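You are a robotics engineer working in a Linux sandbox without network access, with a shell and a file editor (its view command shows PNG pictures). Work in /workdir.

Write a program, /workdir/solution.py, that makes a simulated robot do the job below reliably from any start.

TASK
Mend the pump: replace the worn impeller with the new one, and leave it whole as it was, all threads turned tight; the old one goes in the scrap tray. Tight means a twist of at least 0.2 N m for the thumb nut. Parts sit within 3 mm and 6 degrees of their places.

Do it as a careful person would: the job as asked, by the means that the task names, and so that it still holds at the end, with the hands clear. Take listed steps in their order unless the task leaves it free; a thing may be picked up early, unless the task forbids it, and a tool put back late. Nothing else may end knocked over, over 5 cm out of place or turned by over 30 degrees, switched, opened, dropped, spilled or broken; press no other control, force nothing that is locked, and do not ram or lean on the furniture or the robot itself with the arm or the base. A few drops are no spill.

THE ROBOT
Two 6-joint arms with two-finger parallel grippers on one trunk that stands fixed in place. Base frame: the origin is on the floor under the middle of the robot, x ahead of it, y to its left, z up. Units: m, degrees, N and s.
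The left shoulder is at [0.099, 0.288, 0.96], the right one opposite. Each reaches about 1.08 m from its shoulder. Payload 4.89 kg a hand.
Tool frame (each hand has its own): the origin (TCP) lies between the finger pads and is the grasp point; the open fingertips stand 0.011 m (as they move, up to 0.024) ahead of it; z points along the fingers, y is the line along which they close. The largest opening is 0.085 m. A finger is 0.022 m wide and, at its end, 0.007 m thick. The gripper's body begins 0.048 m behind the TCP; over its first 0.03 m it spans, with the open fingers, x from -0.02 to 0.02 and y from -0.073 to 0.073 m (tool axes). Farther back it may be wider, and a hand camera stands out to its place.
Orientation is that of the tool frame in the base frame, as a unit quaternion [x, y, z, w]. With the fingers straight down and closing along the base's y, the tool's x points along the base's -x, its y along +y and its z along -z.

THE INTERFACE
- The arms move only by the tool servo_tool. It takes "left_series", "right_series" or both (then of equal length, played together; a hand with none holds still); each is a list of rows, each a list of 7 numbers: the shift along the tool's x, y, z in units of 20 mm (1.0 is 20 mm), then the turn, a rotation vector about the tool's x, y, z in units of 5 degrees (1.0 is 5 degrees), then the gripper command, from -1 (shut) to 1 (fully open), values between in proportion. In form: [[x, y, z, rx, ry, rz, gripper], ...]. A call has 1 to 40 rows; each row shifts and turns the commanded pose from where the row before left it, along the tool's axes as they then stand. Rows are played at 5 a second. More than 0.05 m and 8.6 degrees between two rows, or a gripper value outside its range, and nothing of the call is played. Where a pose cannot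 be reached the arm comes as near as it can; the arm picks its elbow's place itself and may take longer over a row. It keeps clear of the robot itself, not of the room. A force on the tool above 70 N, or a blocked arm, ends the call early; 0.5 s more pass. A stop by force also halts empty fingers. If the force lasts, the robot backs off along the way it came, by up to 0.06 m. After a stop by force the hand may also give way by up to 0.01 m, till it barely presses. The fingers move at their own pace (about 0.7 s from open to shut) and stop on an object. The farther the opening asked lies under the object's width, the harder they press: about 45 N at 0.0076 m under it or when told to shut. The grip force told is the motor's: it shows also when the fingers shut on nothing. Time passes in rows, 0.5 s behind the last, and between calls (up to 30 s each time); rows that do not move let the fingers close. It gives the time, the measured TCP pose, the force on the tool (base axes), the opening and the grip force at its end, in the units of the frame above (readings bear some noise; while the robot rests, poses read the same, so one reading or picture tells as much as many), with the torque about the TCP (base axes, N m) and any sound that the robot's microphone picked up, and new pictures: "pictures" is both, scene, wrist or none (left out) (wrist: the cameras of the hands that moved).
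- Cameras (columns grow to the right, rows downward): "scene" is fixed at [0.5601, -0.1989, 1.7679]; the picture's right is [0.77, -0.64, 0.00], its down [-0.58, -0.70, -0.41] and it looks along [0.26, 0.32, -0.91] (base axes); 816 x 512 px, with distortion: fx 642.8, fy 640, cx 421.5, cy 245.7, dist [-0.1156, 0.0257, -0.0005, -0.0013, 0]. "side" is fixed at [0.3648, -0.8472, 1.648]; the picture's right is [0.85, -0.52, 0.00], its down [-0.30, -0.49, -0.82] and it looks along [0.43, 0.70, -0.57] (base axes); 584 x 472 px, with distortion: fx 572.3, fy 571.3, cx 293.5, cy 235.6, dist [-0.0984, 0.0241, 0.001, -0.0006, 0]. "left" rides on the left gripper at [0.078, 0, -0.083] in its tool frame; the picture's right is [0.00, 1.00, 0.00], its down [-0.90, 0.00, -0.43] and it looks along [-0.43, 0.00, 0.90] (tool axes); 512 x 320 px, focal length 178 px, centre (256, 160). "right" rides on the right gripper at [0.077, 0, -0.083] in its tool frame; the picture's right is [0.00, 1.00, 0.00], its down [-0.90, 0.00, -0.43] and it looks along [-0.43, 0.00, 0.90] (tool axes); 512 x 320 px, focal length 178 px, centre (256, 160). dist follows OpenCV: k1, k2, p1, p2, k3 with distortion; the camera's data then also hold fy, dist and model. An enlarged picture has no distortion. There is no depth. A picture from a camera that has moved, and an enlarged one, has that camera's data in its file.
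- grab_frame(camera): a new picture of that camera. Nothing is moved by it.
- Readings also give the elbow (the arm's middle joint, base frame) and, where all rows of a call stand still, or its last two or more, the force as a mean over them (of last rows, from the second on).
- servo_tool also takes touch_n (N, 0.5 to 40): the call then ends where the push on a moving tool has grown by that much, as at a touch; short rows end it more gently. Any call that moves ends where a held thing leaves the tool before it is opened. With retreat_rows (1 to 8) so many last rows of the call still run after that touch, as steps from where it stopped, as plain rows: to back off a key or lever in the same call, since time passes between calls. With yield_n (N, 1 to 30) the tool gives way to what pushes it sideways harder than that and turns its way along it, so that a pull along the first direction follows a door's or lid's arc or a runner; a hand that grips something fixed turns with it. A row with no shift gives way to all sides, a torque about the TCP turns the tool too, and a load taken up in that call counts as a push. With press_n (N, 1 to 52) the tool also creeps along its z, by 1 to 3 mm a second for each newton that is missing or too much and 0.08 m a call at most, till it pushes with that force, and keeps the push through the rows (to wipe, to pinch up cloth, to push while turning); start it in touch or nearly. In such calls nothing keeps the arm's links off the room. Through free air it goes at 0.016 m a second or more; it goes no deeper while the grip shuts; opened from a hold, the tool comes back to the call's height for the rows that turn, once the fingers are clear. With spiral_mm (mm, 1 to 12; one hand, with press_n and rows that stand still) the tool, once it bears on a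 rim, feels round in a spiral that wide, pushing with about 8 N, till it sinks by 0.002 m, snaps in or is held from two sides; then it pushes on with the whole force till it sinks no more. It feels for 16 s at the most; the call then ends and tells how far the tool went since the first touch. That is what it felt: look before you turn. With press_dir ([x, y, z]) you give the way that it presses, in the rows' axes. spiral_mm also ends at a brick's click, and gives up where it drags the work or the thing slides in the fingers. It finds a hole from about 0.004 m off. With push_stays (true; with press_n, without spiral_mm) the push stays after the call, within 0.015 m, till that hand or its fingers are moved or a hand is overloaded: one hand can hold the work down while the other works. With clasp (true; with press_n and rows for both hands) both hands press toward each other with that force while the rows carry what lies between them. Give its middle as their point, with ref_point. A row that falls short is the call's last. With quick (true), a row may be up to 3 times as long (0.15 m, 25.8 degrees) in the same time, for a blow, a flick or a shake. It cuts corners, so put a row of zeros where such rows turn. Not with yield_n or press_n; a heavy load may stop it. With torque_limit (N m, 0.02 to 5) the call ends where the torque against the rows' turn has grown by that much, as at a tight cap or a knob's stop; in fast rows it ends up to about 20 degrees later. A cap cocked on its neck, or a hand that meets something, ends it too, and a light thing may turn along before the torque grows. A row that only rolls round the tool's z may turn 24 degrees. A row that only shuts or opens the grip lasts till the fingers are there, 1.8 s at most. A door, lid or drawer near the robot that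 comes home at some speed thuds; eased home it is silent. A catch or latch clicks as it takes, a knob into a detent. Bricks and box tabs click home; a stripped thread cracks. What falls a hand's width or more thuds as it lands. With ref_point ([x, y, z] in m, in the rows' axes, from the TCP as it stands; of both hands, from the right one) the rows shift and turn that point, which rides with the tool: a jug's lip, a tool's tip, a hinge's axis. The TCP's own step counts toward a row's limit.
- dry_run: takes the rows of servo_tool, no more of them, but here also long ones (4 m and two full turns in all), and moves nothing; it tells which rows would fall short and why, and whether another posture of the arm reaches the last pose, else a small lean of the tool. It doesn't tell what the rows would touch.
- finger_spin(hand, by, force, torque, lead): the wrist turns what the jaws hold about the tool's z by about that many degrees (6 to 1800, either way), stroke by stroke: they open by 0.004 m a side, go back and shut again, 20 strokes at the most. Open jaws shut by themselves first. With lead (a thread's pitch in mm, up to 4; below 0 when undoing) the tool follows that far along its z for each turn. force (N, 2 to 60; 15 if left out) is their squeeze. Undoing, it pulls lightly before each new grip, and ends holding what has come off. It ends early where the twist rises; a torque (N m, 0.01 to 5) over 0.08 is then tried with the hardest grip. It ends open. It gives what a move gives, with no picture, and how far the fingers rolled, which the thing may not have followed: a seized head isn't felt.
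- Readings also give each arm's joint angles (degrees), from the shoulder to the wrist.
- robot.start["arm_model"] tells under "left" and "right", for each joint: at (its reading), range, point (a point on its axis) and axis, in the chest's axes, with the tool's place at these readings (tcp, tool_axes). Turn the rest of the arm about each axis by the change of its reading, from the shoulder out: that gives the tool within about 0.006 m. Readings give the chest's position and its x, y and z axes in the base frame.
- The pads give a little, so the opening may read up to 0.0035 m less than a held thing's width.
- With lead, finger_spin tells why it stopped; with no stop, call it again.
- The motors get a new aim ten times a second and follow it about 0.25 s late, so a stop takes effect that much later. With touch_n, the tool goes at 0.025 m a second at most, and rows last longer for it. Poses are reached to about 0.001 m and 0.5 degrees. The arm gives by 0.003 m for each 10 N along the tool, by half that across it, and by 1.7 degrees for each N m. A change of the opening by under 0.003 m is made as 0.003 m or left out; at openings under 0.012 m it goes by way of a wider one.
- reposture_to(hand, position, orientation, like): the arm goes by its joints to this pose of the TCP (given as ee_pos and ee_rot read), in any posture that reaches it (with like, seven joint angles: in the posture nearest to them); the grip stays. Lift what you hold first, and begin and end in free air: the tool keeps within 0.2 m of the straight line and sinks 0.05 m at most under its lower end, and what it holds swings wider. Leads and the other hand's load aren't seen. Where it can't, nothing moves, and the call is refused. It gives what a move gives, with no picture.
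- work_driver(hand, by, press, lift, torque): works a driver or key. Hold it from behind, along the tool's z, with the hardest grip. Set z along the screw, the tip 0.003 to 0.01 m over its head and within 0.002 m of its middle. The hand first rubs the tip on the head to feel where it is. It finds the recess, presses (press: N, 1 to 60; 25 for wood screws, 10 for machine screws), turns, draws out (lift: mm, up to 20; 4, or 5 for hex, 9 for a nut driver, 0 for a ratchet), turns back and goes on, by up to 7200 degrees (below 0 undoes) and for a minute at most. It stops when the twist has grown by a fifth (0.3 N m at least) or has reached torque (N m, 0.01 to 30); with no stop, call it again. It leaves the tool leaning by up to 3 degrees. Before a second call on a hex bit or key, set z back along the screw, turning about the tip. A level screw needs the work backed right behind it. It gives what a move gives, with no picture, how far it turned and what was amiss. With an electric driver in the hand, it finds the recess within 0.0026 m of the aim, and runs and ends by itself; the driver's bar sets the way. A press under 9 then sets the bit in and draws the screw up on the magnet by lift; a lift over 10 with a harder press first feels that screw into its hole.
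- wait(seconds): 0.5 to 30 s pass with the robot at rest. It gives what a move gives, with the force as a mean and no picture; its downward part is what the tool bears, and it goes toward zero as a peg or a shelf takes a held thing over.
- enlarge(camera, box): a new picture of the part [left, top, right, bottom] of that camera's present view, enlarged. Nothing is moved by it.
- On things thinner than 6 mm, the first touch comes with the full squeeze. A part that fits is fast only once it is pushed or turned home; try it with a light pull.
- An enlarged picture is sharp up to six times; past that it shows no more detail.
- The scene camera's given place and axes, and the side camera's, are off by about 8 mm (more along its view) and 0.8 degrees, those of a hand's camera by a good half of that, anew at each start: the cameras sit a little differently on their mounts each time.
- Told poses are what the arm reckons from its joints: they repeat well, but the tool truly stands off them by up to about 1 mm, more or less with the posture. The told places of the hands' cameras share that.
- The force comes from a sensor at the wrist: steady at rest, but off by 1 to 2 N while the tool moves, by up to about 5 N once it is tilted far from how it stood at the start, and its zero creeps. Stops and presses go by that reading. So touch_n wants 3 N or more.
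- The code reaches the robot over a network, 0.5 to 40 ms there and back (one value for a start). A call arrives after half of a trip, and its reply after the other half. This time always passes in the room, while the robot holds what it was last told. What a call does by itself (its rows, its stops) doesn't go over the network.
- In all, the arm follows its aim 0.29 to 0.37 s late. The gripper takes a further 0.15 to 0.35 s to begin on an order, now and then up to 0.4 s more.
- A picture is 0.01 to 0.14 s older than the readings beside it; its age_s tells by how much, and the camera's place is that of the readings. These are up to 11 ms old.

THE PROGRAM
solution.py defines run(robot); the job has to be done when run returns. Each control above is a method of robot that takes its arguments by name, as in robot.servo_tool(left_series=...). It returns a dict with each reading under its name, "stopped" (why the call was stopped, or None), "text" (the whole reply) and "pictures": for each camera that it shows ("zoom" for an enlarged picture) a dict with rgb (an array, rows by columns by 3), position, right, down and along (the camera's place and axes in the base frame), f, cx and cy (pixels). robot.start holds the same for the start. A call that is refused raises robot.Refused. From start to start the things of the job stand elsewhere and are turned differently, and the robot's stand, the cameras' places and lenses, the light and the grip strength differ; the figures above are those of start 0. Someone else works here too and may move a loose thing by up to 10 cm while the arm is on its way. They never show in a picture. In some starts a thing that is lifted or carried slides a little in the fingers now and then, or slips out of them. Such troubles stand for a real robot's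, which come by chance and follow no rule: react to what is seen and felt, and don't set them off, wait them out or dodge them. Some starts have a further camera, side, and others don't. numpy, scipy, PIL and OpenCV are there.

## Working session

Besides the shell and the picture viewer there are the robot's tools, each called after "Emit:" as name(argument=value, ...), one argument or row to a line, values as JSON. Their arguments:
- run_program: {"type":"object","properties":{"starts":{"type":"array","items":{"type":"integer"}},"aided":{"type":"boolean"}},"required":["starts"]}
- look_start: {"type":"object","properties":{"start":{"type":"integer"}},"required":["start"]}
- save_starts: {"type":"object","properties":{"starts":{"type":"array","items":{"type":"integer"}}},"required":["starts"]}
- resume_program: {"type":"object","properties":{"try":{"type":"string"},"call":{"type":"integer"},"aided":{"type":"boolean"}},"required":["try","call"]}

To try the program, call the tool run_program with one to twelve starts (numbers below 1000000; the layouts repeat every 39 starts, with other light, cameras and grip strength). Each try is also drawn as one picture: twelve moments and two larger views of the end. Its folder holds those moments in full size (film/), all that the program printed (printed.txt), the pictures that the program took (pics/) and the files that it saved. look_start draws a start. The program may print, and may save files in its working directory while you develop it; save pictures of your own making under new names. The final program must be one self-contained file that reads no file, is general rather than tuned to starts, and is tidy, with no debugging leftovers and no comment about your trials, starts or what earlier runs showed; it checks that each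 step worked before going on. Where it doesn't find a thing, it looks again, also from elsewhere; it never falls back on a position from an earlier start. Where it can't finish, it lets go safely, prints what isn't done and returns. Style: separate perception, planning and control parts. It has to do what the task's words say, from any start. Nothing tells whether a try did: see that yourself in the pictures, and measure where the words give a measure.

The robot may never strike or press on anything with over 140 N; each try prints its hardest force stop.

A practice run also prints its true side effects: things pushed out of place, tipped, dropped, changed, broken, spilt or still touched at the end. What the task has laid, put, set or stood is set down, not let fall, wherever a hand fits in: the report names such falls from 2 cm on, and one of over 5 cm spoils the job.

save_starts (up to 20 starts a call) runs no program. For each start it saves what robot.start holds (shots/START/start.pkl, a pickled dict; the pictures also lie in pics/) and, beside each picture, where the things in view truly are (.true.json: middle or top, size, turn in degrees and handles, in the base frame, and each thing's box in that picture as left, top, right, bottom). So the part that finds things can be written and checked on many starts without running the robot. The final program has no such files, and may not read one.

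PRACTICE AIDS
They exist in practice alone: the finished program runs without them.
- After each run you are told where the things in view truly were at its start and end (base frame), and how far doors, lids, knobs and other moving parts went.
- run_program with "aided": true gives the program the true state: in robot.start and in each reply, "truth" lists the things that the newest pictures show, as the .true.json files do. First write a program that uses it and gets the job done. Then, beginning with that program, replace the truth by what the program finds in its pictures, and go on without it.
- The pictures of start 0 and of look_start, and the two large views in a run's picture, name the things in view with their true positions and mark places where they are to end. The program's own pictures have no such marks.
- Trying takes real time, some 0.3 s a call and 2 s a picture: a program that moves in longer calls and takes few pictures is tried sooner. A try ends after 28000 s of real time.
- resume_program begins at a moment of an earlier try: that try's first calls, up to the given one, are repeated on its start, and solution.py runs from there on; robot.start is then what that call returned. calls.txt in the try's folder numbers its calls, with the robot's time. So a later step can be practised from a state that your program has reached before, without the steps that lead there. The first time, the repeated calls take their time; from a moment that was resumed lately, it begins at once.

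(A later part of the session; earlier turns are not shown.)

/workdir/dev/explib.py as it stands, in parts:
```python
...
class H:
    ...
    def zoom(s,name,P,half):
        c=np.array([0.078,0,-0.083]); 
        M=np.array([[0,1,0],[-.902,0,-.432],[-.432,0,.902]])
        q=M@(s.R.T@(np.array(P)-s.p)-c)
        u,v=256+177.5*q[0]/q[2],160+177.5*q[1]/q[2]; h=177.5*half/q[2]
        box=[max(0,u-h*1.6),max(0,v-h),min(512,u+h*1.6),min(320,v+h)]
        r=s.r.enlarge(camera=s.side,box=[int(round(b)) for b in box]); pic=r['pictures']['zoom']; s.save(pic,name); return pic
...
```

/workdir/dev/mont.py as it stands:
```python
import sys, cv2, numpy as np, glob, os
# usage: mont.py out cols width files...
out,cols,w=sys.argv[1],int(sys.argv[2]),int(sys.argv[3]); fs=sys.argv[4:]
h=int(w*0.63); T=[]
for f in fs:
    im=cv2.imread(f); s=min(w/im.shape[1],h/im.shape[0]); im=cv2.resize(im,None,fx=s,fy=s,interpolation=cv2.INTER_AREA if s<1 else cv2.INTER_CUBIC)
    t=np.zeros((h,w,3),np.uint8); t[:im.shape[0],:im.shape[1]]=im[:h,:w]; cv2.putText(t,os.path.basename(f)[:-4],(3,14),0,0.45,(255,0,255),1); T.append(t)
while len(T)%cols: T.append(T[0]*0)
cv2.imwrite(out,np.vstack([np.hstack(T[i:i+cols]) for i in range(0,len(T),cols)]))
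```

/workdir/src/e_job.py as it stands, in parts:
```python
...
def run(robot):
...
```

Emit:
run_program(
  starts=[93694,427554,935945,5408,544952,99998,350900,142463,24376,689942,189783,788209],
  aided=false,
)

```text
start 93694: the program ran to its end; ended at 818 s after 443 calls; force stops 0; side effects: none; picture: runs/040_start93694/film.png
truly, at the start (base frame, m): new impeller middle [0.852, 0.007, 0.739], turned -39.0 degrees; pump cover middle [0.829, 0.16, 0.821], turned -90.0 degrees; thumb nut middle [0.835, 0.22, 0.809], turned -90.0 degrees; thumb nut middle [0.835, 0.1, 0.809], turned -90.0 degrees; scrap tray top [0.855, -0.28, 0.729], turned -90.0 degrees
truly, at the end (base frame, m): new impeller middle [0.835, 0.16, 0.791], turned 0.0 degrees; pump cover middle [0.829, 0.159, 0.821], turned -90.0 degrees; thumb nut middle [0.835, 0.22, 0.81], turned -58.0 degrees; thumb nut middle [0.835, 0.1, 0.809], turned 159.0 degrees; worn impeller middle [0.855, -0.282, 0.743], turned -90.0 degrees; scrap tray top [0.855, -0.28, 0.729], turned -90.0 degrees
Done: find the pump, the new impeller and the tray.
Done: take off the first nut.
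Done: take off the second nut.
Done: take off the cover.
Done: take off the inlet plate.
Done: put the worn impeller in the scrap tray.
Done: fit the new impeller.
Done: fit the inlet plate.
Done: fit the cover.
Done: make sure of the inlet plate.
Setback: the first nut slipped out of the fingers.
Looking for the first nut.
Done: start the first nut.
Done: screw down the second nut.
Done: screw down the first nut.
The first nut bears a twist of 0.36 N m.
The second nut bears a twist of 0.39 N m.
Done: tighten both nuts.

start 427554: the program ran to its end; ended at 830 s after 426 calls; force stops 0; side effects: none; picture: runs/040_start427554/film.png
truly, at the start (base frame, m): new impeller middle [0.737, -0.155, 0.739], turned -53.0 degrees; pump cover middle [0.829, 0.06, 0.821], turned -90.0 degrees; thumb nut middle [0.835, 0.12, 0.809], turned -90.0 degrees; thumb nut middle [0.835, 0.0, 0.809], turned -90.0 degrees; scrap tray top [0.891, -0.128, 0.729], turned -134.0 degrees
truly, at the end (base frame, m): new impeller middle [0.835, 0.06, 0.791], turned 0.0 degrees; pump cover middle [0.829, 0.059, 0.821], turned -90.0 degrees; thumb nut middle [0.835, 0.12, 0.81], turned -57.0 degrees; thumb nut middle [0.835, 0.0, 0.809], turned 153.0 degrees; worn impeller middle [0.891, -0.129, 0.743], turned -165.0 degrees; scrap tray top [0.891, -0.128, 0.729], turned -134.0 degrees
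Done: find the pump, the new impeller and the tray.
Done: take off the first nut.
Done: take off the second nut.
Done: take off the cover.
Done: take off the inlet plate.
Done: put the worn impeller in the scrap tray.
Done: fit the new impeller.
Done: fit the inlet plate.
Done: fit the cover.
Done: make sure of the inlet plate.
Done: start the first nut.
Done: screw down the second nut.
Done: screw down the first nut.
The first nut bears a twist of 0.40 N m.
The second nut bears a twist of 0.39 N m.
Done: tighten both nuts.

start 935945: the program ran to its end; ended at 839 s after 458 calls; force stops 0; side effects: none; picture: runs/040_start935945/film.png
truly, at the start (base frame, m): new impeller middle [0.717, -0.031, 0.739], turned -180.0 degrees; inlet plate middle [0.835, 0.06, 0.799], turned -90.0 degrees; pump cover middle [0.829, 0.06, 0.821], turned -90.0 degrees; thumb nut middle [0.835, 0.12, 0.809], turned -90.0 degrees; thumb nut middle [0.835, 0.0, 0.809], turned -90.0 degrees; scrap tray top [0.756, -0.185, 0.729], turned -91.0 degrees; scrap tray middle [0.756, -0.185, 0.737], turned -91.0 degrees
truly, at the end (base frame, m): new impeller middle [0.835, 0.059, 0.791], turned -180.0 degrees; inlet plate middle [0.835, 0.06, 0.799], turned -90.0 degrees; pump cover middle [0.829, 0.059, 0.821], turned -90.0 degrees; thumb nut middle [0.835, 0.12, 0.81], turned -57.0 degrees; thumb nut middle [0.835, 0.0, 0.809], turned 157.0 degrees; worn impeller middle [0.755, -0.185, 0.743], turned -75.0 degrees; scrap tray top [0.756, -0.185, 0.729], turned -91.0 degrees
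Done: find the pump, the new impeller and the tray.
Done: take off the first nut.
Done: take off the second nut.
Done: take off the cover.
Done: take off the inlet plate.
Done: put the worn impeller in the scrap tray.
Done: fit the new impeller.
Done: fit the inlet plate.
Done: fit the cover.
Done: make sure of the inlet plate.
Done: start the first nut.
Setback: the second nut slipped out of the fingers.
Looking for the second nut.
Done: screw down the second nut.
Done: screw down the first nut.
The first nut bears a twist of 0.37 N m.
The second nut bears a twist of 0.39 N m.
Done: tighten both nuts.

start 5408: the program ran to its end; ended at 796 s after 425 calls; force stops 0; side effects: none; picture: runs/040_start5408/film.png
truly, at the start (base frame, m): new impeller middle [0.812, -0.098, 0.739], turned -67.0 degrees; pump cover middle [0.879, 0.11, 0.821], turned -90.0 degrees; thumb nut middle [0.885, 0.17, 0.809], turned -90.0 degrees; thumb nut middle [0.885, 0.05, 0.809], turned -90.0 degrees; scrap tray top [0.862, -0.249, 0.729], turned 36.0 degrees; scrap tray middle [0.862, -0.249, 0.737], turned 36.0 degrees
truly, at the end (base frame, m): new impeller middle [0.885, 0.11, 0.791], turned 0.0 degrees; pump cover middle [0.891, 0.11, 0.821], turned 89.0 degrees; thumb nut middle [0.885, 0.17, 0.809], turned -21.0 degrees; thumb nut middle [0.885, 0.05, 0.81], turned 128.0 degrees; worn impeller middle [0.862, -0.249, 0.743], turned -180.0 degrees; scrap tray top [0.862, -0.249, 0.729], turned 36.0 degrees
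Done: find the pump, the new impeller and the tray.
Done: take off the first nut.
Done: take off the second nut.
Done: take off the cover.
Done: take off the inlet plate.
Done: put the worn impeller in the scrap tray.
Done: fit the new impeller.
Done: fit the inlet plate.
Done: fit the cover.
Done: make sure of the inlet plate.
Done: start the first nut.
Done: screw down the second nut.
Done: screw down the first nut.
The first nut bears a twist of 0.37 N m.
The second nut bears a twist of 0.38 N m.
Done: tighten both nuts.

start 544952: the program ran to its end; ended at 848 s after 433 calls; force stops 0; side effects: none; picture: runs/040_start544952/film.png
truly, at the start (base frame, m): new impeller middle [0.792, 0.242, 0.739], turned 39.0 degrees; inlet plate middle [0.835, 0.11, 0.799], turned -90.0 degrees; pump cover middle [0.829, 0.11, 0.821], turned -90.0 degrees; thumb nut middle [0.835, 0.17, 0.809], turned -90.0 degrees; thumb nut middle [0.835, 0.05, 0.809], turned -90.0 degrees; scrap tray top [0.884, -0.11, 0.729], turned -40.0 degrees
truly, at the end (base frame, m): new impeller middle [0.835, 0.11, 0.791], turned 90.0 degrees; pump cover middle [0.829, 0.109, 0.821], turned -91.0 degrees; thumb nut middle [0.835, 0.17, 0.81], turned -56.0 degrees; thumb nut middle [0.835, 0.05, 0.809], turned 163.0 degrees; worn impeller middle [0.883, -0.11, 0.743], turned -165.0 degrees; scrap tray top [0.884, -0.11, 0.729], turned -40.0 degrees
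Done: find the pump, the new impeller and the tray.
Done: take off the first nut.
Done: take off the second nut.
Done: take off the cover.
Done: take off the inlet plate.
Done: put the worn impeller in the scrap tray.
Done: fit the new impeller.
Done: fit the inlet plate.
Done: fit the cover.
Done: make sure of the inlet plate.
Done: start the first nut.
Done: screw down the second nut.
Done: screw down the first nut.
The first nut bears a twist of 0.37 N m.
The second nut bears a twist of 0.43 N m.
Done: tighten both nuts.

start 99998: the program ran to its end; ended at 846 s after 444 calls; force stops 0; side effects: none; picture: runs/040_start99998/film.png
truly, at the start (base frame, m): new impeller middle [0.815, -0.114, 0.739], turned -163.0 degrees; pump cover middle [0.829, 0.16, 0.821], turned -90.0 degrees; thumb nut middle [0.835, 0.22, 0.809], turned -90.0 degrees; thumb nut middle [0.835, 0.1, 0.809], turned -90.0 degrees; scrap tray top [0.855, -0.28, 0.729], turned -90.0 degrees
truly, at the end (base frame, m): new impeller middle [0.835, 0.16, 0.791], turned -180.0 degrees; pump cover middle [0.829, 0.16, 0.821], turned -90.0 degrees; thumb nut middle [0.835, 0.22, 0.81], turned -62.0 degrees; thumb nut middle [0.835, 0.1, 0.809], turned 176.0 degrees; worn impeller middle [0.855, -0.279, 0.743], turned -90.0 degrees; scrap tray top [0.855, -0.28, 0.729], turned -90.0 degrees
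Done: find the pump, the new impeller and the tray.
Done: take off the first nut.
Done: take off the second nut.
Done: take off the cover.
Done: take off the inlet plate.
Done: put the worn impeller in the scrap tray.
Done: fit the new impeller.
Done: fit the inlet plate.
Done: fit the cover.
Done: make sure of the inlet plate.
Done: start the first nut.
Done: screw down the second nut.
Done: screw down the first nut.
The first nut bears a twist of 0.49 N m.
The second nut bears a twist of 0.39 N m.
Done: tighten both nuts.

start 350900: the program ran to its end; ended at 801 s after 421 calls; force stops 0; side effects: none; picture: runs/040_start350900/film.png
truly, at the start (base frame, m): new impeller middle [0.732, -0.053, 0.739], turned -131.0 degrees; pump cover middle [0.829, 0.16, 0.821], turned -90.0 degrees; thumb nut middle [0.835, 0.22, 0.809], turned -90.0 degrees; thumb nut middle [0.835, 0.1, 0.809], turned -90.0 degrees; scrap tray top [0.855, -0.28, 0.729], turned -90.0 degrees
truly, at the end (base frame, m): new impeller middle [0.835, 0.16, 0.791], turned -90.0 degrees; pump cover middle [0.829, 0.159, 0.821], turned -90.0 degrees; thumb nut middle [0.835, 0.22, 0.81], turned -61.0 degrees; thumb nut middle [0.835, 0.1, 0.809], turned 163.0 degrees; worn impeller middle [0.858, -0.281, 0.743], turned -90.0 degrees; scrap tray top [0.855, -0.28, 0.729], turned -90.0 degrees
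Done: find the pump, the new impeller and the tray.
Done: take off the first nut.
Done: take off the second nut.
Done: take off the cover.
Done: take off the inlet plate.
Done: put the worn impeller in the scrap tray.
Done: fit the new impeller.
Done: fit the inlet plate.
Done: fit the cover.
Done: make sure of the inlet plate.
Done: start the first nut.
Done: screw down the second nut.
Done: screw down the first nut.
The first nut bears a twist of 0.37 N m.
The second nut bears a twist of 0.42 N m.
Done: tighten both nuts.

start 142463: the program ran to its end; ended at 843 s after 436 calls; force stops 0; side effects: none; picture: runs/040_start142463/film.png
truly, at the start (base frame, m): new impeller middle [0.82, -0.121, 0.739], turned -172.0 degrees; pump cover middle [0.829, 0.16, 0.821], turned -90.0 degrees; thumb nut middle [0.835, 0.22, 0.809], turned -90.0 degrees; thumb nut middle [0.835, 0.1, 0.809], turned -90.0 degrees; scrap tray top [0.855, -0.28, 0.729], turned -90.0 degrees; scrap tray middle [0.855, -0.28, 0.737], turned -90.0 degrees
truly, at the end (base frame, m): new impeller middle [0.835, 0.159, 0.791], turned -180.0 degrees; pump cover middle [0.829, 0.16, 0.821], turned -90.0 degrees; thumb nut middle [0.835, 0.22, 0.81], turned -62.0 degrees; thumb nut middle [0.835, 0.1, 0.809], turned 172.0 degrees; worn impeller middle [0.855, -0.282, 0.743], turned -90.0 degrees; scrap tray top [0.855, -0.28, 0.729], turned -90.0 degrees
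Done: find the pump, the new impeller and the tray.
Done: take off the first nut.
Done: take off the second nut.
Done: take off the cover.
Done: take off the inlet plate.
Done: put the worn impeller in the scrap tray.
Done: fit the new impeller.
Done: fit the inlet plate.
Done: fit the cover.
Done: make sure of the inlet plate.
Done: start the first nut.
Done: screw down the second nut.
Done: screw down the first nut.
The first nut bears a twist of 0.45 N m.
The second nut bears a twist of 0.41 N m.
Done: tighten both nuts.

start 24376: the program ran to its end; ended at 795 s after 427 calls; force stops 0; side effects: none; picture: runs/040_start24376/film.png
truly, at the start (base frame, m): new impeller middle [0.673, -0.09, 0.739], turned -26.0 degrees; pump cover middle [0.829, 0.06, 0.821], turned -90.0 degrees; thumb nut middle [0.835, 0.12, 0.809], turned -90.0 degrees; thumb nut middle [0.835, 0.0, 0.809], turned -90.0 degrees; scrap tray top [0.855, -0.158, 0.729], turned 157.0 degrees; scrap tray middle [0.855, -0.158, 0.737], turned 157.0 degrees
truly, at the end (base frame, m): new impeller middle [0.835, 0.06, 0.791], turned 0.0 degrees; pump cover middle [0.829, 0.059, 0.821], turned -90.0 degrees; thumb nut middle [0.835, 0.12, 0.81], turned -52.0 degrees; thumb nut middle [0.835, 0.0, 0.809], turned 164.0 degrees; worn impeller middle [0.855, -0.158, 0.743], turned -165.0 degrees; scrap tray top [0.855, -0.158, 0.729], turned 157.0 degrees
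Done: find the pump, the new impeller and the tray.
Done: take off the first nut.
Done: take off the second nut.
Done: take off the cover.
Done: take off the inlet plate.
Done: put the worn impeller in the scrap tray.
Done: fit the new impeller.
Done: fit the inlet plate.
Done: fit the cover.
Done: make sure of the inlet plate.
Done: start the first nut.
Done: screw down the second nut.
Done: screw down the first nut.
The first nut bears a twist of 0.40 N m.
The second nut bears a twist of 0.39 N m.
Done: tighten both nuts.

start 689942: the program ran to its end; ended at 835 s after 428 calls; force stops 0; side effects: none; picture: runs/040_start689942/film.png
truly, at the start (base frame, m): new impeller middle [0.951, 0.085, 0.739], turned 29.0 degrees; pump cover middle [0.879, 0.21, 0.821], turned -90.0 degrees; thumb nut middle [0.885, 0.27, 0.809], turned -90.0 degrees; thumb nut middle [0.885, 0.15, 0.809], turned -90.0 degrees; scrap tray top [0.767, -0.039, 0.729], turned 113.0 degrees; scrap tray middle [0.767, -0.039, 0.737], turned 113.0 degrees
truly, at the end (base frame, m): new impeller middle [0.885, 0.21, 0.791], turned -90.0 degrees; pump cover middle [0.879, 0.209, 0.821], turned -90.0 degrees; thumb nut middle [0.885, 0.27, 0.81], turned -40.0 degrees; thumb nut middle [0.885, 0.15, 0.809], turned 151.0 degrees; worn impeller middle [0.767, -0.04, 0.743], turned -120.0 degrees; scrap tray top [0.767, -0.039, 0.729], turned 113.0 degrees
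Done: find the pump, the new impeller and the tray.
Done: take off the first nut.
Done: take off the second nut.
Done: take off the cover.
Done: take off the inlet plate.
Done: put the worn impeller in the scrap tray.
Done: fit the new impeller.
Done: fit the inlet plate.
Done: fit the cover.
Done: make sure of the inlet plate.
Done: start the first nut.
Done: screw down the second nut.
Done: screw down the first nut.
The first nut bears a twist of 0.38 N m.
The second nut bears a twist of 0.40 N m.
Done: tighten both nuts.

start 189783: the program ran to its end; ended at 826 s after 454 calls; force stops 0; side effects: none; picture: runs/040_start189783/film.png
truly, at the start (base frame, m): new impeller middle [0.897, 0.02, 0.739], turned -52.0 degrees; pump cover middle [0.879, 0.26, 0.821], turned -90.0 degrees; thumb nut middle [0.885, 0.32, 0.809], turned -90.0 degrees; thumb nut middle [0.885, 0.2, 0.809], turned -90.0 degrees; scrap tray top [0.905, -0.18, 0.729], turned -90.0 degrees
truly, at the end (base frame, m): new impeller middle [0.885, 0.26, 0.791], turned 0.0 degrees; pump cover middle [0.879, 0.259, 0.821], turned -90.0 degrees; thumb nut middle [0.885, 0.32, 0.81], turned -65.0 degrees; thumb nut middle [0.885, 0.2, 0.809], turned 141.0 degrees; worn impeller middle [0.904, -0.18, 0.743], turned -90.0 degrees; scrap tray top [0.905, -0.18, 0.729], turned -90.0 degrees
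Done: find the pump, the new impeller and the tray.
Done: take off the first nut.
Done: take off the second nut.
Done: take off the cover.
Done: take off the inlet plate.
Done: put the worn impeller in the scrap tray.
Done: fit the new impeller.
Done: fit the inlet plate.
Done: fit the cover.
Done: make sure of the inlet plate.
Done: start the first nut.
Done: screw down the second nut.
Done: screw down the first nut.
The first nut bears a twist of 0.38 N m.
The second nut bears a twist of 0.44 N m.
Done: tighten both nuts.

start 788209: the program ran to its end; ended at 819 s after 449 calls; force stops 0; side effects: none; picture: runs/040_start788209/film.png
truly, at the start (base frame, m): new impeller middle [0.946, 0.032, 0.739], turned 170.0 degrees; pump cover middle [0.879, 0.26, 0.821], turned -90.0 degrees; thumb nut middle [0.885, 0.32, 0.809], turned -90.0 degrees; thumb nut middle [0.885, 0.2, 0.809], turned -90.0 degrees; scrap tray top [0.812, 0.046, 0.729], turned -94.0 degrees; scrap tray middle [0.812, 0.046, 0.737], turned -94.0 degrees
truly, at the end (base frame, m): new impeller middle [0.885, 0.26, 0.791], turned -180.0 degrees; inlet plate middle [0.885, 0.26, 0.799], turned -90.0 degrees; pump cover middle [0.879, 0.259, 0.821], turned -90.0 degrees; thumb nut middle [0.885, 0.32, 0.81], turned -40.0 degrees; thumb nut middle [0.885, 0.2, 0.809], turned 179.0 degrees; worn impeller middle [0.808, 0.046, 0.743], turned -105.0 degrees; scrap tray top [0.812, 0.046, 0.729], turned -94.0 degrees
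Done: find the pump, the new impeller and the tray.
Setback: the first nut slipped out of the fingers.
Looking for the first nut.
Done: take off the first nut.
Setback: the second nut slipped out of the fingers.
Looking for the second nut.
Done: take off the second nut.
Done: take off the cover.
Done: take off the inlet plate.
Done: put the worn impeller in the scrap tray.
Done: fit the new impeller.
Done: fit the inlet plate.
Done: fit the cover.
Done: make sure of the inlet plate.
Done: start the first nut.
Setback: the second nut slipped out of the fingers.
Looking for the second nut.
Done: screw down the second nut.
Done: screw down the first nut.
The first nut bears a twist of 0.36 N m.
The second nut bears a twist of 0.39 N m.
Done: tighten both nuts.
```

```bash
cd /workdir && ls runs/040_start5408/pics/*.png | xargs -n1 basename | tr '\n' ' '; python3 - <<'E'
import glob,os,re,subprocess
P=sorted(glob.glob("runs/040_start5408/pics/*zoom.png"))
subprocess.run(["python3","dev/mont.py","/tmp/m.png","7","270",*P])
E
```

```text
000_left.png 000_right.png 000_scene.png 000_side.png 001_left.png 002_right.png 005_scene.png 006_side.png 009_zoom.png 018_zoom.png 021_zoom.png 023_zoom.png 026_zoom.png 028_zoom.png 032_zoom.png 038_zoom.png 092_zoom.png 098_zoom.png 101_zoom.png 150_zoom.png 155_zoom.png 160_zoom.png 162_zoom.png 165_zoom.png 172_zoom.png 178_zoom.png 182_zoom.png 185_zoom.png 192_zoom.png 198_zoom.png 202_zoom.png 204_zoom.png 207_zoom.png 213_zoom.png 219_zoom.png 223_zoom.png 227_zoom.png 232_zoom.png 234_zoom.png 240_zoom.png 241_zoom.png 244_zoom.png 247_zoom.png 254_zoom.png 263_zoom.png 268_zoom.png 271_zoom.png 277_zoom.png 284_zoom.png 288_zoom.png 291_zoom.png 297_zoom.png 308_zoom.png 312_zoom.png 315_zoom.png 322_zoom.png 352_zoom.png 355_zoom.png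 361_zoom.png 398_zoom.png 401_zoom.png 413_zoom.png 416_zoom.png 453_zoom.png 456_zoom.png 472_zoom.png 
```

View /tmp/m.png

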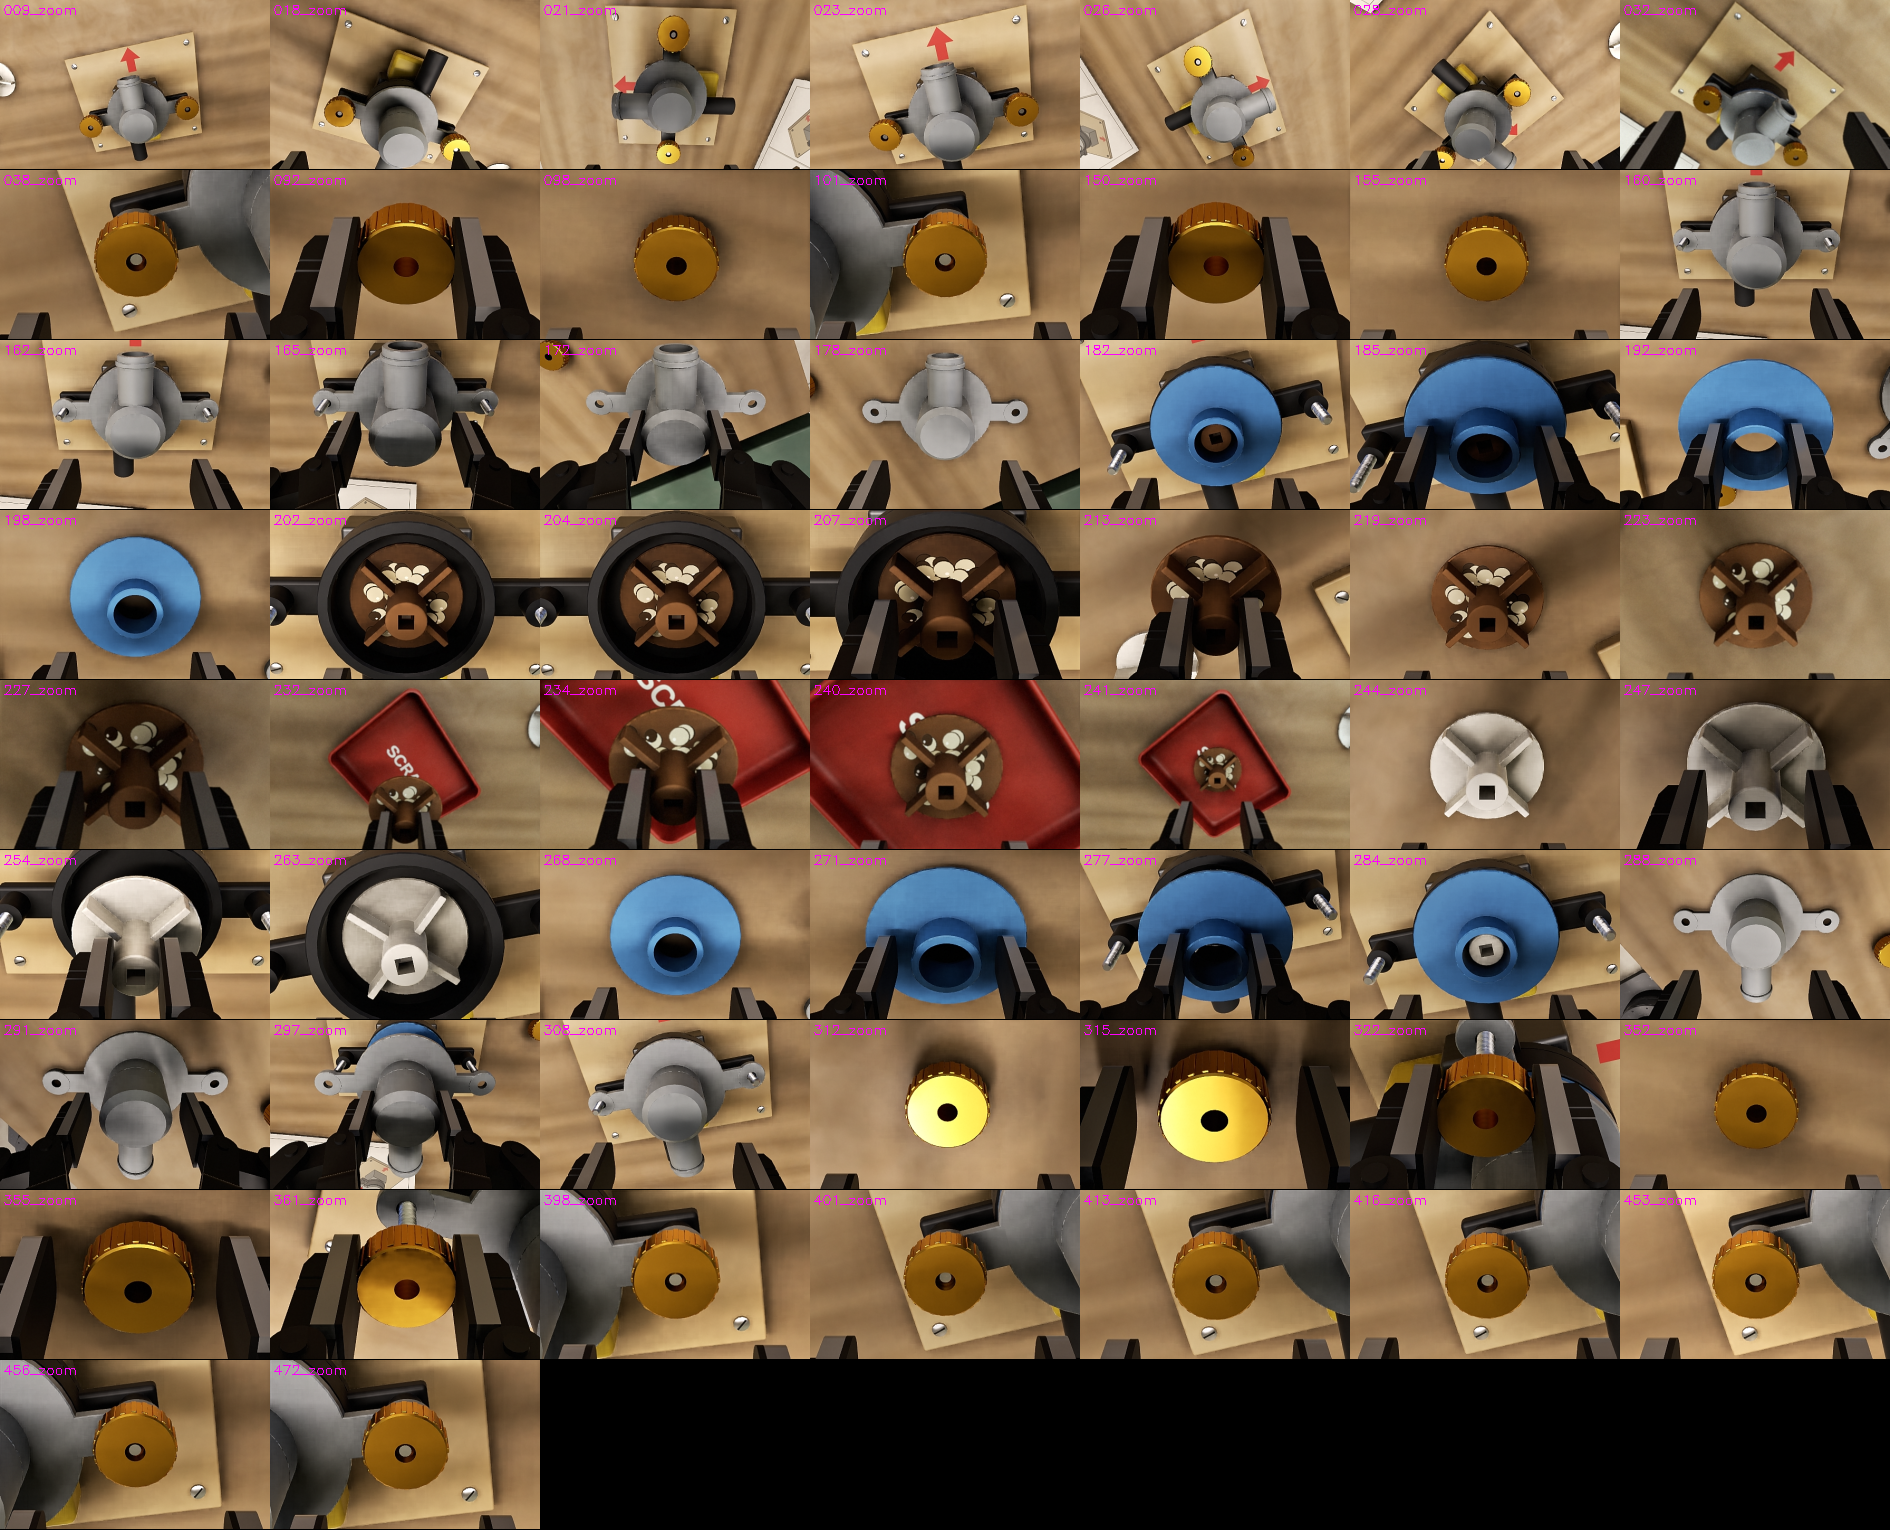

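```bash
cd /workdir && cat src/b_perception.py
```

```text
# ======================================================================================
# Perception
# ======================================================================================

# How far a fit may go from its guess in x, y, z and in its turns about them.
STANDING = np.array([0.02, 0.02, 0.0002, 0.02, 0.02, 10])
UNSURE_HEIGHT = np.array([0.02, 0.02, 0.02, 0.02, 0.02, 10])
UNSURE_VIEW = np.array([0.02, 0.02, 0.02, 0.7, 0.7, 10])
LOOSE = np.array([0.01, 0.01, 0.01, 10, 10, 10])
CENTRED = np.array([2e-5, 2e-5, 0.01, 10, 10, 10])
IN_FINGERS = np.array([0.003, 0.0005, 0.003, 0.3, 4, 5])
MOUNT_PLAY = np.array([0.005, 0.005, 0.007, 0.6, 0.6, 0.6])
FIXED = np.full(6, 1e-6)
GOOD_FIT = 0.5   # the share of a thing's edges that a picture has to bear out


def camera_pose(picture):
    matrix = pose(picture["position"])
    axes = np.array([picture["right"], picture["down"], picture["along"]]).T
    matrix[:3, :3] = Rotation.from_matrix(axes).as_matrix()
    return matrix


def sample(image, pixels):
    pixels = pixels.astype(np.float32)
    return cv2.remap(image, pixels[..., 0], pixels[..., 1], cv2.INTER_LINEAR, borderMode=cv2.BORDER_REPLICATE)


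def hidden_by_fingers(gap, points, eye):
    """Which points have the gripper between them and the eye; all in the tool's frame."""
    hidden = np.zeros(len(points), bool)
    for x in np.linspace(-12, 12, 7) * MM:
        share = (x - points[:, 0]) / (eye[0] - points[:, 0] + 1e-9)
        _, y, z = (points + share[:, None] * (eye - points)).T
        back = finger_tip(gap) + MM - z
        at_finger = (abs(y) > gap / 2 - MM) & (abs(y) < gap / 2 + 10 * MM + 0.7 * back)
        hidden |= (share > 0) & (share < 1) & (back > 0) & (at_finger | (z < -0.04))
    return hidden


class View:
    """A picture with the pose of its camera and, for a hand's camera, of the fingers in front of it."""

    def __init__(self, picture, frame, tool=None, gap=None):
        self.frame, self.tool, self.gap = frame, tool, gap
        self.load = None   # the shape and pose of a thing that the fingers hold
        self.focal = np.array([picture["f"], picture.get("fy", picture["f"])])
        self.centre = np.array([picture["cx"], picture["cy"]]) - 0.5
        self.distortion = picture.get("dist")
        self.image = cv2.GaussianBlur(np.asarray(picture["rgb"], np.float32), (0, 0), 0.8)
        self.size = np.array(self.image.shape[1::-1])
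        self.faintest = max(2.5 * np.median(norm(np.diff(self.image, axis=1), axis=2)), 1.0)

    def project(self, points, mount=None):
        """Pixels of these points; mount is a trial change of the camera's pose in its own axes."""
        local = apply(inv(self.frame if mount is None else self.frame @ mount), points)
        xy = np.clip(local[..., :2] / np.maximum(local[..., 2:], 1e-3), -5, 5)
        if self.distortion is not None:
            k1, k2, p1, p2, k3 = self.distortion
            x, y = xy[..., 0], xy[..., 1]
            r2 = np.minimum(x * x + y * y, 2.0)
            radial = 1 + r2 * (k1 + r2 * (k2 + r2 * k3))
            xy = np.stack([x * radial + 2 * p1 * x * y + p2 * (r2 + 2 * x * x),
                           y * radial + 2 * p2 * x * y + p1 * (r2 + 2 * y * y)], -1)
        return xy * self.focal + self.centre

    def holds(self, pixels):
        return ((pixels > 2) & (pixels < self.size - 3)).all(-1)

    def grain(self, point):
        """The size of a pixel at this point."""
        return norm(point - self.frame[:3, 3]) / self.focal[0]

    def sees(self, points):
        """Which points lie in the picture and are not behind the hand or its load."""
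        seen = self.holds(self.project(points))
        eye = self.frame[:3, 3]
        if self.tool is not None:
            seen &= ~hidden_by_fingers(self.gap, apply(inv(self.tool), points), apply(inv(self.tool), eye))
        if self.load is not None:
            shape, place = self.load
            seen &= shape.shows(apply(inv(place), points), place, eye)
        return seen

    def from_above(self, xs, ys, z, cell):
        """The picture laid onto the level plane at height z (rows along x), and where it is valid."""
        grid = np.stack([*np.meshgrid(xs, ys, indexing="ij"), np.full((len(xs), len(ys)), z)], -1)
        pixels = self.project(grid)
        blur = 0.4 * cell / self.grain(grid.mean((0, 1)))
        image = cv2.GaussianBlur(self.image, (0, 0), blur) if blur > 0.5 else self.image
        return sample(image, pixels), self.sees(grid.reshape(-1, 3)).reshape(grid.shape[:2])


def edge_field(image, valid):
    """Per cell, the doubled direction of the edge as a vector whose length is about 1 on clear edges."""
    logs = np.log(image + 15)
    along_x, along_y = cv2.Sobel(logs, -1, 0, 1) / 8, cv2.Sobel(logs, -1, 1, 0) / 8
    energy = (along_x ** 2 + along_y ** 2).sum(2)
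    doubled = np.dstack([(along_y ** 2 - along_x ** 2).sum(2), -2 * (along_x * along_y).sum(2)])
    return (doubled * (valid / (energy + 0.06 ** 2))[..., None]).astype(np.float32)


def candidates(view, shape, guess, reach, swing, count):
    """Upright poses within reach and swing of the guess where the shape's edges match best."""
    cell = max(view.grain(guess[:3, 3]), min(reach / 20, shape.radius / 18), shape.radius / 40, reach / 400)
    pad, span = int(shape.radius / cell) + 2, int(reach / cell) + 1
    xs, ys = guess[:2, 3, None] + cell * np.arange(-span - pad, span + pad + 1)
    on_top = shape.shows(shape.points, upright(), (0, 0, 10))
    points, headings = shape.points[on_top], shape.headings[on_top]
    levels = np.round(points[:, 2] / (2 * MM)) * 2 * MM
    fields = {z: edge_field(*view.from_above(xs, ys, guess[2, 3] + z, cell)) for z in np.unique(levels)}
    swing = min(swing, shape.period / 2)
    steps = int(np.ceil(np.radians(swing) * shape.radius / (1.4 * cell)))
    yaws = yaw_of(guess) + np.arange(-steps, steps + 1) * swing / max(steps, 1)
    best = np.full((2 * span + 1,) * 2, -np.inf)
    best_yaw = np.zeros_like(best)
    for yaw in yaws:
        cells = np.round(apply(upright(yaw=yaw), points)[:, :2] / cell).astype(int) + pad
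        doubled = np.radians(2 * (headings + yaw))
        score = 0
        for z, edges in fields.items():
            kernel = np.zeros((2 * pad + 1, 2 * pad + 1, 2), np.float32)
            np.add.at(kernel, tuple(cells[levels == z].T), np.c_[np.cos(doubled), np.sin(doubled)][levels == z])
            score = score + cv2.matchTemplate(edges, kernel, cv2.TM_CCORR)
        best_yaw[score > best] = yaw
        best = np.maximum(best, score)
    found = []
    for _ in range(count):
        i, j = np.unravel_index(best.argmax(), best.shape)
        if best[i, j] > 0:
            found.append(upright((xs[i + pad], ys[j + pad], guess[2, 3]), best_yaw[i, j]))
        best[max(i - 4, 0):i + 5, max(j - 4, 0):j + 5] = -np.inf
    return found, cell


@cache
def attitudes(shape, lean):
    """Turns that cover every way in which the shape may lie with this lean."""
    return [upright(yaw=yaw) @ pose(turn=(0, lean, 0)) @ upright(yaw=spin - yaw)
            for spin in range(0, shape.period or 1, 15)
            for yaw in np.linspace(0, 360, int(20 * np.sin(np.radians(lean))) + 1, endpoint=False)]


def tumbled_candidates(view, shape, position, count):
    """For each lean, the poses resting near the position where the edges match best; with their scores."""
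    def cast(points):
        return (eye + (points - eye) * (level - eye[2]) / (points[:, 2:] - eye[2]))[:, :2]

    def kernel(place):
        seen = shape.shows(shape.points, place, eye)
        points = cast(apply(place, shape.points[seen]))
        along = cast(apply(place, (shape.points + MM * shape.tangents)[seen])) - points
        doubled = 2 * np.arctan2(along[:, 1], along[:, 0])
        cells = np.clip(np.round((points - position[:2]) / cell).astype(int) + pad, 0, 2 * pad)
        drawn = np.zeros((2 * pad + 1, 2 * pad + 1, 2), np.float32)
        drawn[tuple(cells.T)] = np.c_[np.cos(doubled), np.sin(doubled)]
        return drawn.ravel() / norm(drawn)

    def best_with(lean):
        places = [shape.resting(attitude, position) for attitude in attitudes(shape, lean)]
        scores = np.array([kernel(place) for place in places]) @ windows.T
        shifts = cell * (np.array(np.divmod(scores.argmax(1), 2 * span + 1)).T - span)
        return [(scores[i].max(), pose((*shifts[i], 0)) @ places[i]) for i in np.argsort(-scores.max(1))[:count]]

    cell, pad, span = shape.radius / 13, 20, 24
    eye, level = view.frame[:3, 3], position[2] + shape.height / 2
    xs, ys = position[:2, None] + cell * np.arange(-span - pad, span + pad + 1)
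    edges = edge_field(*view.from_above(xs, ys, level, cell))
    edges = cv2.GaussianBlur(edges, (0, 0), 0.7) - cv2.GaussianBlur(edges, (0, 0), 3)   # shading is no edge
    windows = sliding_window_view(edges, (2 * pad + 1, 2 * pad + 1, 2)).reshape((2 * span + 1) ** 2, -1)
    return [best_with(lean) for lean in range(0, 181, 15)]


@dataclass
class Match:
    """Edge points of a shape, paired with the edges that a view shows near them."""
    view: View
    points: np.ndarray
    pixels: np.ndarray
    normals: np.ndarray
    weights: np.ndarray
    share: float      # of the visible edge points that are borne out
    evidence: float   # for the pose: the points that are borne out, set against those that are not


def match(view, shape, place, window):
    """Look across each visible edge of the shape, window pixels either way, for an edge in the picture."""
    world = apply(place, shape.points)
    seen = view.sees(world) & shape.shows(shape.points, place, view.frame[:3, 3])
    pixels = view.project(world)
    tangents = view.project(apply(place, shape.points + 1e-5 * shape.tangents)) - pixels
    tangents /= norm(tangents, axis=1, keepdims=True) + 1e-12
    normals = tangents[:, ::-1] * [-1, 1]
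    steps = np.arange(-window - 1.5, window + 1.6, 0.5)
    line = pixels[:, None] + steps[:, None] * normals[:, None]
    before, after = sample(view.image, line - tangents[:, None]), sample(view.image, line + tangents[:, None])
    profile = (before + 2 * sample(view.image, line) + after) / 4
    slope = norm(profile[:, 2:] - profile[:, :-2], axis=2)
    sideways = norm(after - before, axis=2)[:, 2:-2] / 2
    left, peak, right = slope[:, :-2], slope[:, 1:-1], slope[:, 2:]
    offset = steps[2:-2] + 0.25 * (left - right) / np.minimum(left - 2 * peak + right, -1e-6)
    is_edge = (peak > left) & (peak >= right) & (peak > view.faintest) & (sideways < 0.5 * peak)
    strength = peak / (peak + 3 * view.faintest)
    rows = np.arange(len(pixels))
    choice = np.where(is_edge, strength * np.exp(-1.1 * np.minimum(offset / window, 9) ** 2), 0).argmax(1)
    offset, kept = offset[rows, choice], seen & is_edge[rows, choice]
    borne_out = (kept & (abs(offset) < max(1.0, shape.softness / view.grain(place[:3, 3])))).sum()
    return Match(view, shape.points[kept], (pixels + offset[:, None] * normals)[kept], normals[kept],
                 strength[rows, choice][kept], borne_out / max(seen.sum(), 0.3 * len(seen)),
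                 borne_out - 0.5 * (seen.sum() - borne_out))


def adjust(matches, guess, play, change, tolerance):
    """Robust least squares for a change of the thing's pose (and, with 12 numbers, of the camera's mount)."""
    def errors(values):
        place = nudged(guess, values[:6])
        mount = pose(values[6:9], values[9:]) if len(values) > 6 else None
        return np.concatenate([((m.view.project(apply(place, m.points), mount) - m.pixels) * m.normals).sum(1)
                               for m in matches])

    strengths = np.concatenate([m.weights for m in matches])
    units = np.tile([1e-5, 1e-5, 1e-5, 0.01, 0.01, 0.01], len(play) // 6)
    for _ in range(4):
        error = errors(change)
        slopes = np.array([(errors(change + step) - error) / step.sum() for step in np.diag(units)]).T * play
        weights = strengths / (1 + (error / tolerance) ** 2) / (4 * tolerance) ** 2
        normal = slopes.T @ (slopes * weights[:, None]) + np.eye(len(play))
        change = change - play * np.linalg.solve(normal, slopes.T @ (weights * error) + change / play)
    return change


@dataclass
class Fit:
    place: np.ndarray
    share: float
    evidence: float


def fit(views, shape, guess, play, doubt):
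    """The pose near the guess, which is off by about doubt, that fits the pictures."""
    change, grain = np.zeros(6), views[0].grain(guess[:3, 3])
    if not shape.period and abs(guess[2, 2]) > 0.9:
        play = np.r_[play[:5], FIXED[5]]
    for window in np.geomspace(max((doubt + 2 * shape.softness) / grain, 2.0), 1.5, 8):
        matches = [match(view, shape, nudged(guess, change), window) for view in views]
        change = adjust(matches, guess, play, change, max(0.3, window / 4))
    place = nudged(guess, change)
    matches = [match(view, shape, place, max(2.5, shape.softness / grain)) for view in views]
    return Fit(place, np.mean([m.share for m in matches]), sum(m.evidence for m in matches))


def fit_across(views, shape, guess):
    """The pose near a rough guess that fits several views, each of which may be a little off by itself."""
    place = fit(views, shape, guess, LOOSE, 0.2 * shape.radius).place
    fits = [fit([view], shape, place, LOOSE / 5, 2 * MM) for view in views]
    matches = [match(view, shape, each.place, 2) for view, each in zip(views, fits)]
    return Fit(nudged(place, adjust(matches, place, LOOSE, np.zeros(6), 4)),
               np.prod([each.share for each in fits]) ** (1 / len(fits)), sum(each.evidence for each in fits))


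def best_of(fits):
    """The pose with the most evidence among the good fits, or None."""
    return max((each for each in fits if each.share > GOOD_FIT), key=lambda each: each.evidence,
               default=Fit(None, 0, 0)).place


def has_colour(view, shape, place):
    face = [] if shape.face is None else shape.face[shape.shows(shape.face, place, view.frame[:3, 3])]
    if len(face) == 0:
        return True
    colours = sample(view.image, view.project(apply(place, face))[None])[0]
    return shape.redness[0] < np.median(np.log((colours[:, 0] + 8) / (colours[:, 1] + 8))) < shape.redness[1]


def find(view, shape, guess, reach, swing=180, play=STANDING, allowed=lambda place: True, count=5):
    """The pose of the shape within reach of the guess, or None if the view does not show it."""
    starts, cell = candidates(view, shape, guess, reach, swing, count)
    if shape.period == 360 and swing >= 180:
        starts += [start @ upright(yaw=180) for start in starts[:2]]
    fits = [fit([view], shape, start, play, 1.2 * cell) for start in [guess, *starts]]
    return best_of(each for each in fits if allowed(each.place) and has_colour(view, shape, each.place))


def find_tumbled(views, shape, positions, allowed):
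    """Poses at which the shape seems to lie, in whatever way, near these positions; the likeliest first."""
    def credible(place):
        eyes = apply(inv(place), [view.frame[:3, 3] for view in views])
        edge_on = (abs(eyes[:, 2] - shape.middle[2]) < 0.2 * norm(eyes, axis=1)).all()   # would fit any straight edge
        return allowed(place) and not edge_on

    searches = [tumbled_candidates(view, shape, position, 3)
                for view, position in product(views, positions) if view.holds(view.project(position))]
    fits = []
    for of_one_lean in zip(*searches):
        scored = sorted((each for each in chain(*of_one_lean) if credible(each[1])), key=lambda each: -each[0])
        fits += [fit_across(views, shape, start) for _, start in scored[:4]]
    fits = [each for each in fits if credible(each.place) and has_colour(views[0], shape, each.place)]
    while (place := best_of(fits)) is not None:
        yield place
        fits = [each for each in fits if apart(each.place, place) > 1.5 * shape.radius]


def find_pump(view, guess, reach, swing=180):
    """The pose of the whole pump in a view whose own pose is known only roughly; or None."""
    step = 0.06 * norm(view.frame[:3, 3] - guess[:3, 3])
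    for rise in (0, 1, -1, 2, -2, 3, -3):
        place = find(view, WHOLE_PUMP, raised(guess, rise * step), reach, swing, UNSURE_VIEW, count=4)
        if place is not None:
            return find(view, WHOLE_PUMP, levelled(place), step, 3, UNSURE_VIEW, count=2)
    return None


def calibrate(views, shape, places, guess, play):
    """The thing's pose and the correction of the camera's mount that fit all views at once.

    places holds the pose that each view gives on its own. The views are corrected in place.
    """
    play = np.r_[play, MOUNT_PLAY]
    matches = [match(view, shape, place, 2) for view, place in zip(views, places)]
    change = np.zeros(12)
    for tolerance in (20, 5, 1):
        change = adjust(matches, guess, play, change, tolerance)
    told = [view.frame for view in views]
    for window in (4, 2, 1.5, 1.5):
        mount = pose(change[6:9], change[9:])
        for view, frame in zip(views, told):
            view.frame = frame @ mount
        matches = [match(view, shape, nudged(guess, change[:6]), window) for view in views]
        for view, frame in zip(views, told):
            view.frame = frame
        change = adjust(matches, guess, play, change, max(0.3, window / 4))
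    return nudged(guess, change[:6]), pose(change[6:9], change[9:]), np.mean([m.share for m in matches])


def find_in_fingers(view, shape, hold):
    """The pose of a held thing in the tool's frame, allowing for its having slid or swung between the pads."""
    def best_fits(starts, count):
        fits = [fit([view], shape, start, 2 * IN_FINGERS, 3 * MM) for start in starts]
        return sorted(fits, key=lambda each: -each.share)[:count]

    pinch = pose((0, 0, finger_tip(view.gap) - 6 * MM))
    slides = product((-8, -4, 0, 4, 8), (-4, 0, 4, 8), (-24, -16, -8, 0, 8, 16, 24))
    starts = [pinch @ pose((x * MM, 0, z * MM), (0, swing, 0)) @ inv(pinch) @ hold for x, z, swing in slides]
    fits = best_fits(starts, 3)
    if shape.period:
        starts = [hold] + [each.place for each in fits]
        fits = best_fits([start @ upright(yaw=yaw) for start in starts for yaw in range(-30, 31, 5)], 1)
    unmoved = fit([view], shape, hold, IN_FINGERS, 2 * MM)
    return best_of([fits[0] if fits[0].share > unmoved.share + 0.06 else unmoved])


class FixedCamera:
    def __init__(self, robot, name):
        self.robot, self.name = robot, name
        self.frame = camera_pose(robot.start["pictures"][name])

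    def view(self):
        return View(self.robot.grab_frame(camera=self.name)["pictures"][self.name], self.frame)


class HandCamera:
    """A hand's camera. Its told pose is corrected for the play of its mount and the bias of the arm's readings."""

    def __init__(self, robot, arm):
        self.robot, self.arm = robot, arm
        self.lens = robot.grab_frame(camera=arm.side)["pictures"][arm.side]
        self.in_tool = inv(arm.tool) @ camera_pose(self.lens)
        self.mount, self.bias = np.eye(4), np.eye(4)

    def view(self, shape=None, place=None, margin=0.0):
        """The whole picture, or an enlarged one round a shape at a pose."""
        if shape is None:
            picture = self.robot.grab_frame(camera=self.arm.side)["pictures"][self.arm.side]
        else:
            picture = self.robot.enlarge(camera=self.arm.side, box=self._box(shape, place, margin))["pictures"]["zoom"]
        view = View(picture, self.bias @ camera_pose(picture) @ self.mount, self.arm.tool, self.arm.gap)
        if self.arm.load is not None and self.arm.load.shape is not shape:
            view.load = self.arm.load.shape, self.arm.tool @ self.arm.hold
        return view

    def view_of_load(self):
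        """An enlarged view of the held thing, in the tool's frame."""
        view = self.view(self.arm.load.shape, self.arm.tool @ self.arm.hold, 10 * MM)
        view.frame, view.tool = self.in_tool @ self.mount, np.eye(4)
        return view

    def _box(self, shape, place, margin):
        whole = View(self.lens, self.arm.tool @ self.in_tool @ self.mount)
        pixels = whole.project(apply(place, np.vstack([shape.points, shape.points * [-1, -1, 1]])))
        wanted = np.ptp(pixels, axis=0) + 2 * margin / whole.grain(place[:3, 3])
        size = whole.size * np.clip((wanted / whole.size).max(), 1 / 6, 1)
        corner = np.clip((pixels.min(0) + pixels.max(0) - size) / 2, 0, whole.size - size)
        return [int(round(value)) for value in (*corner, *(corner + size))]

    def learn_bias(self, views):
        """From views all round the tool's axis, part the camera's fixed offset from the readings' bias."""
        terms = np.vstack([np.c_[view.tool[:3, :3], np.eye(3)[:, :2]] for view in views])
        offsets = np.concatenate([view.frame[:3, 3] - view.tool[:3, 3] for view in views])
        solution = np.linalg.lstsq(terms, offsets, rcond=None)[0]
        turns = Rotation.from_matrix([(inv(view.tool) @ view.frame)[:3, :3] for view in views])
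        self.in_tool = pose(solution[:3], np.degrees(turns.mean().as_rotvec()))
        self.bias = pose((-solution[3], -solution[4], 0))
        for view in views:
            view.frame = self.bias @ view.frame


class Bench:
    """A map of the bench top: where it is bare, and where things stand that are no part of the job."""

    CELL = 0.005

    def __init__(self, view, pump, things):
        self.height = pump[2, 3]
        self.xs = pump[0, 3] + np.arange(-0.5, 0.5, self.CELL)
        self.ys = np.arange(-0.9, 0.9, self.CELL)
        self.cells = np.stack(np.meshgrid(self.xs, self.ys, indexing="ij"), -1)
        image, valid = view.from_above(self.xs, self.ys, self.height, self.CELL)
        red, green, blue = np.log(image + 8).transpose(2, 0, 1)
        colour = np.dstack([red - green, blue - green, green])
        round_pump = valid & (abs(norm(self.cells - pump[:2, 3], axis=2) - 0.18) < 0.05)
        alike = valid & (abs(colour - np.median(colour[round_pump], 0)) < [0.08, 0.105, 0.5]).all(2)
        alike = cv2.morphologyEx(alike.astype(np.uint8), cv2.MORPH_OPEN, np.ones((3, 3), np.uint8))
        _, labels = cv2.connectedComponents(alike, connectivity=4)
        bare = labels == np.bincount(labels[round_pump & (labels > 0)]).argmax()
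        self.top = cv2.fillConvexPoly(np.zeros_like(alike), cv2.convexHull(cv2.findNonZero(bare.astype(np.uint8))), 1)
        for thing in things:
            near = norm(self.cells - thing.place[:2, 3], axis=2) < thing.shape.radius + 0.03
            bare |= near & (self.top > 0)
        bare = cv2.morphologyEx(bare.astype(np.uint8), cv2.MORPH_CLOSE, np.ones((3, 3), np.uint8))
        self.room = cv2.distanceTransform(bare, cv2.DIST_L2, 5) * self.CELL
        self.inland = cv2.distanceTransform(self.top, cv2.DIST_L2, 5) * self.CELL
        strange = cv2.morphologyEx(self.top & (1 - bare), cv2.MORPH_OPEN, np.ones((5, 5), np.uint8))
        rim = self.cells[(strange > 0) & (cv2.erode(strange, np.ones((3, 3), np.uint8)) == 0)][::2]
        self.strangers = np.c_[rim, np.full(len(rim), self.CELL), np.full(len(rim), self.height + 0.12)]

    def keep_off(self, place, radius):
        """Note that something unknown is in the way here."""
        self.room = np.minimum(self.room, norm(self.cells - place[:2, 3], axis=2) - radius)

    def carries(self, place):
        """Whether the pose lies over the bench top."""
        nearest = abs(self.xs - place[0, 3]).argmin(), abs(self.ys - place[1, 3]).argmin()
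        return bool(self.top[nearest])
```

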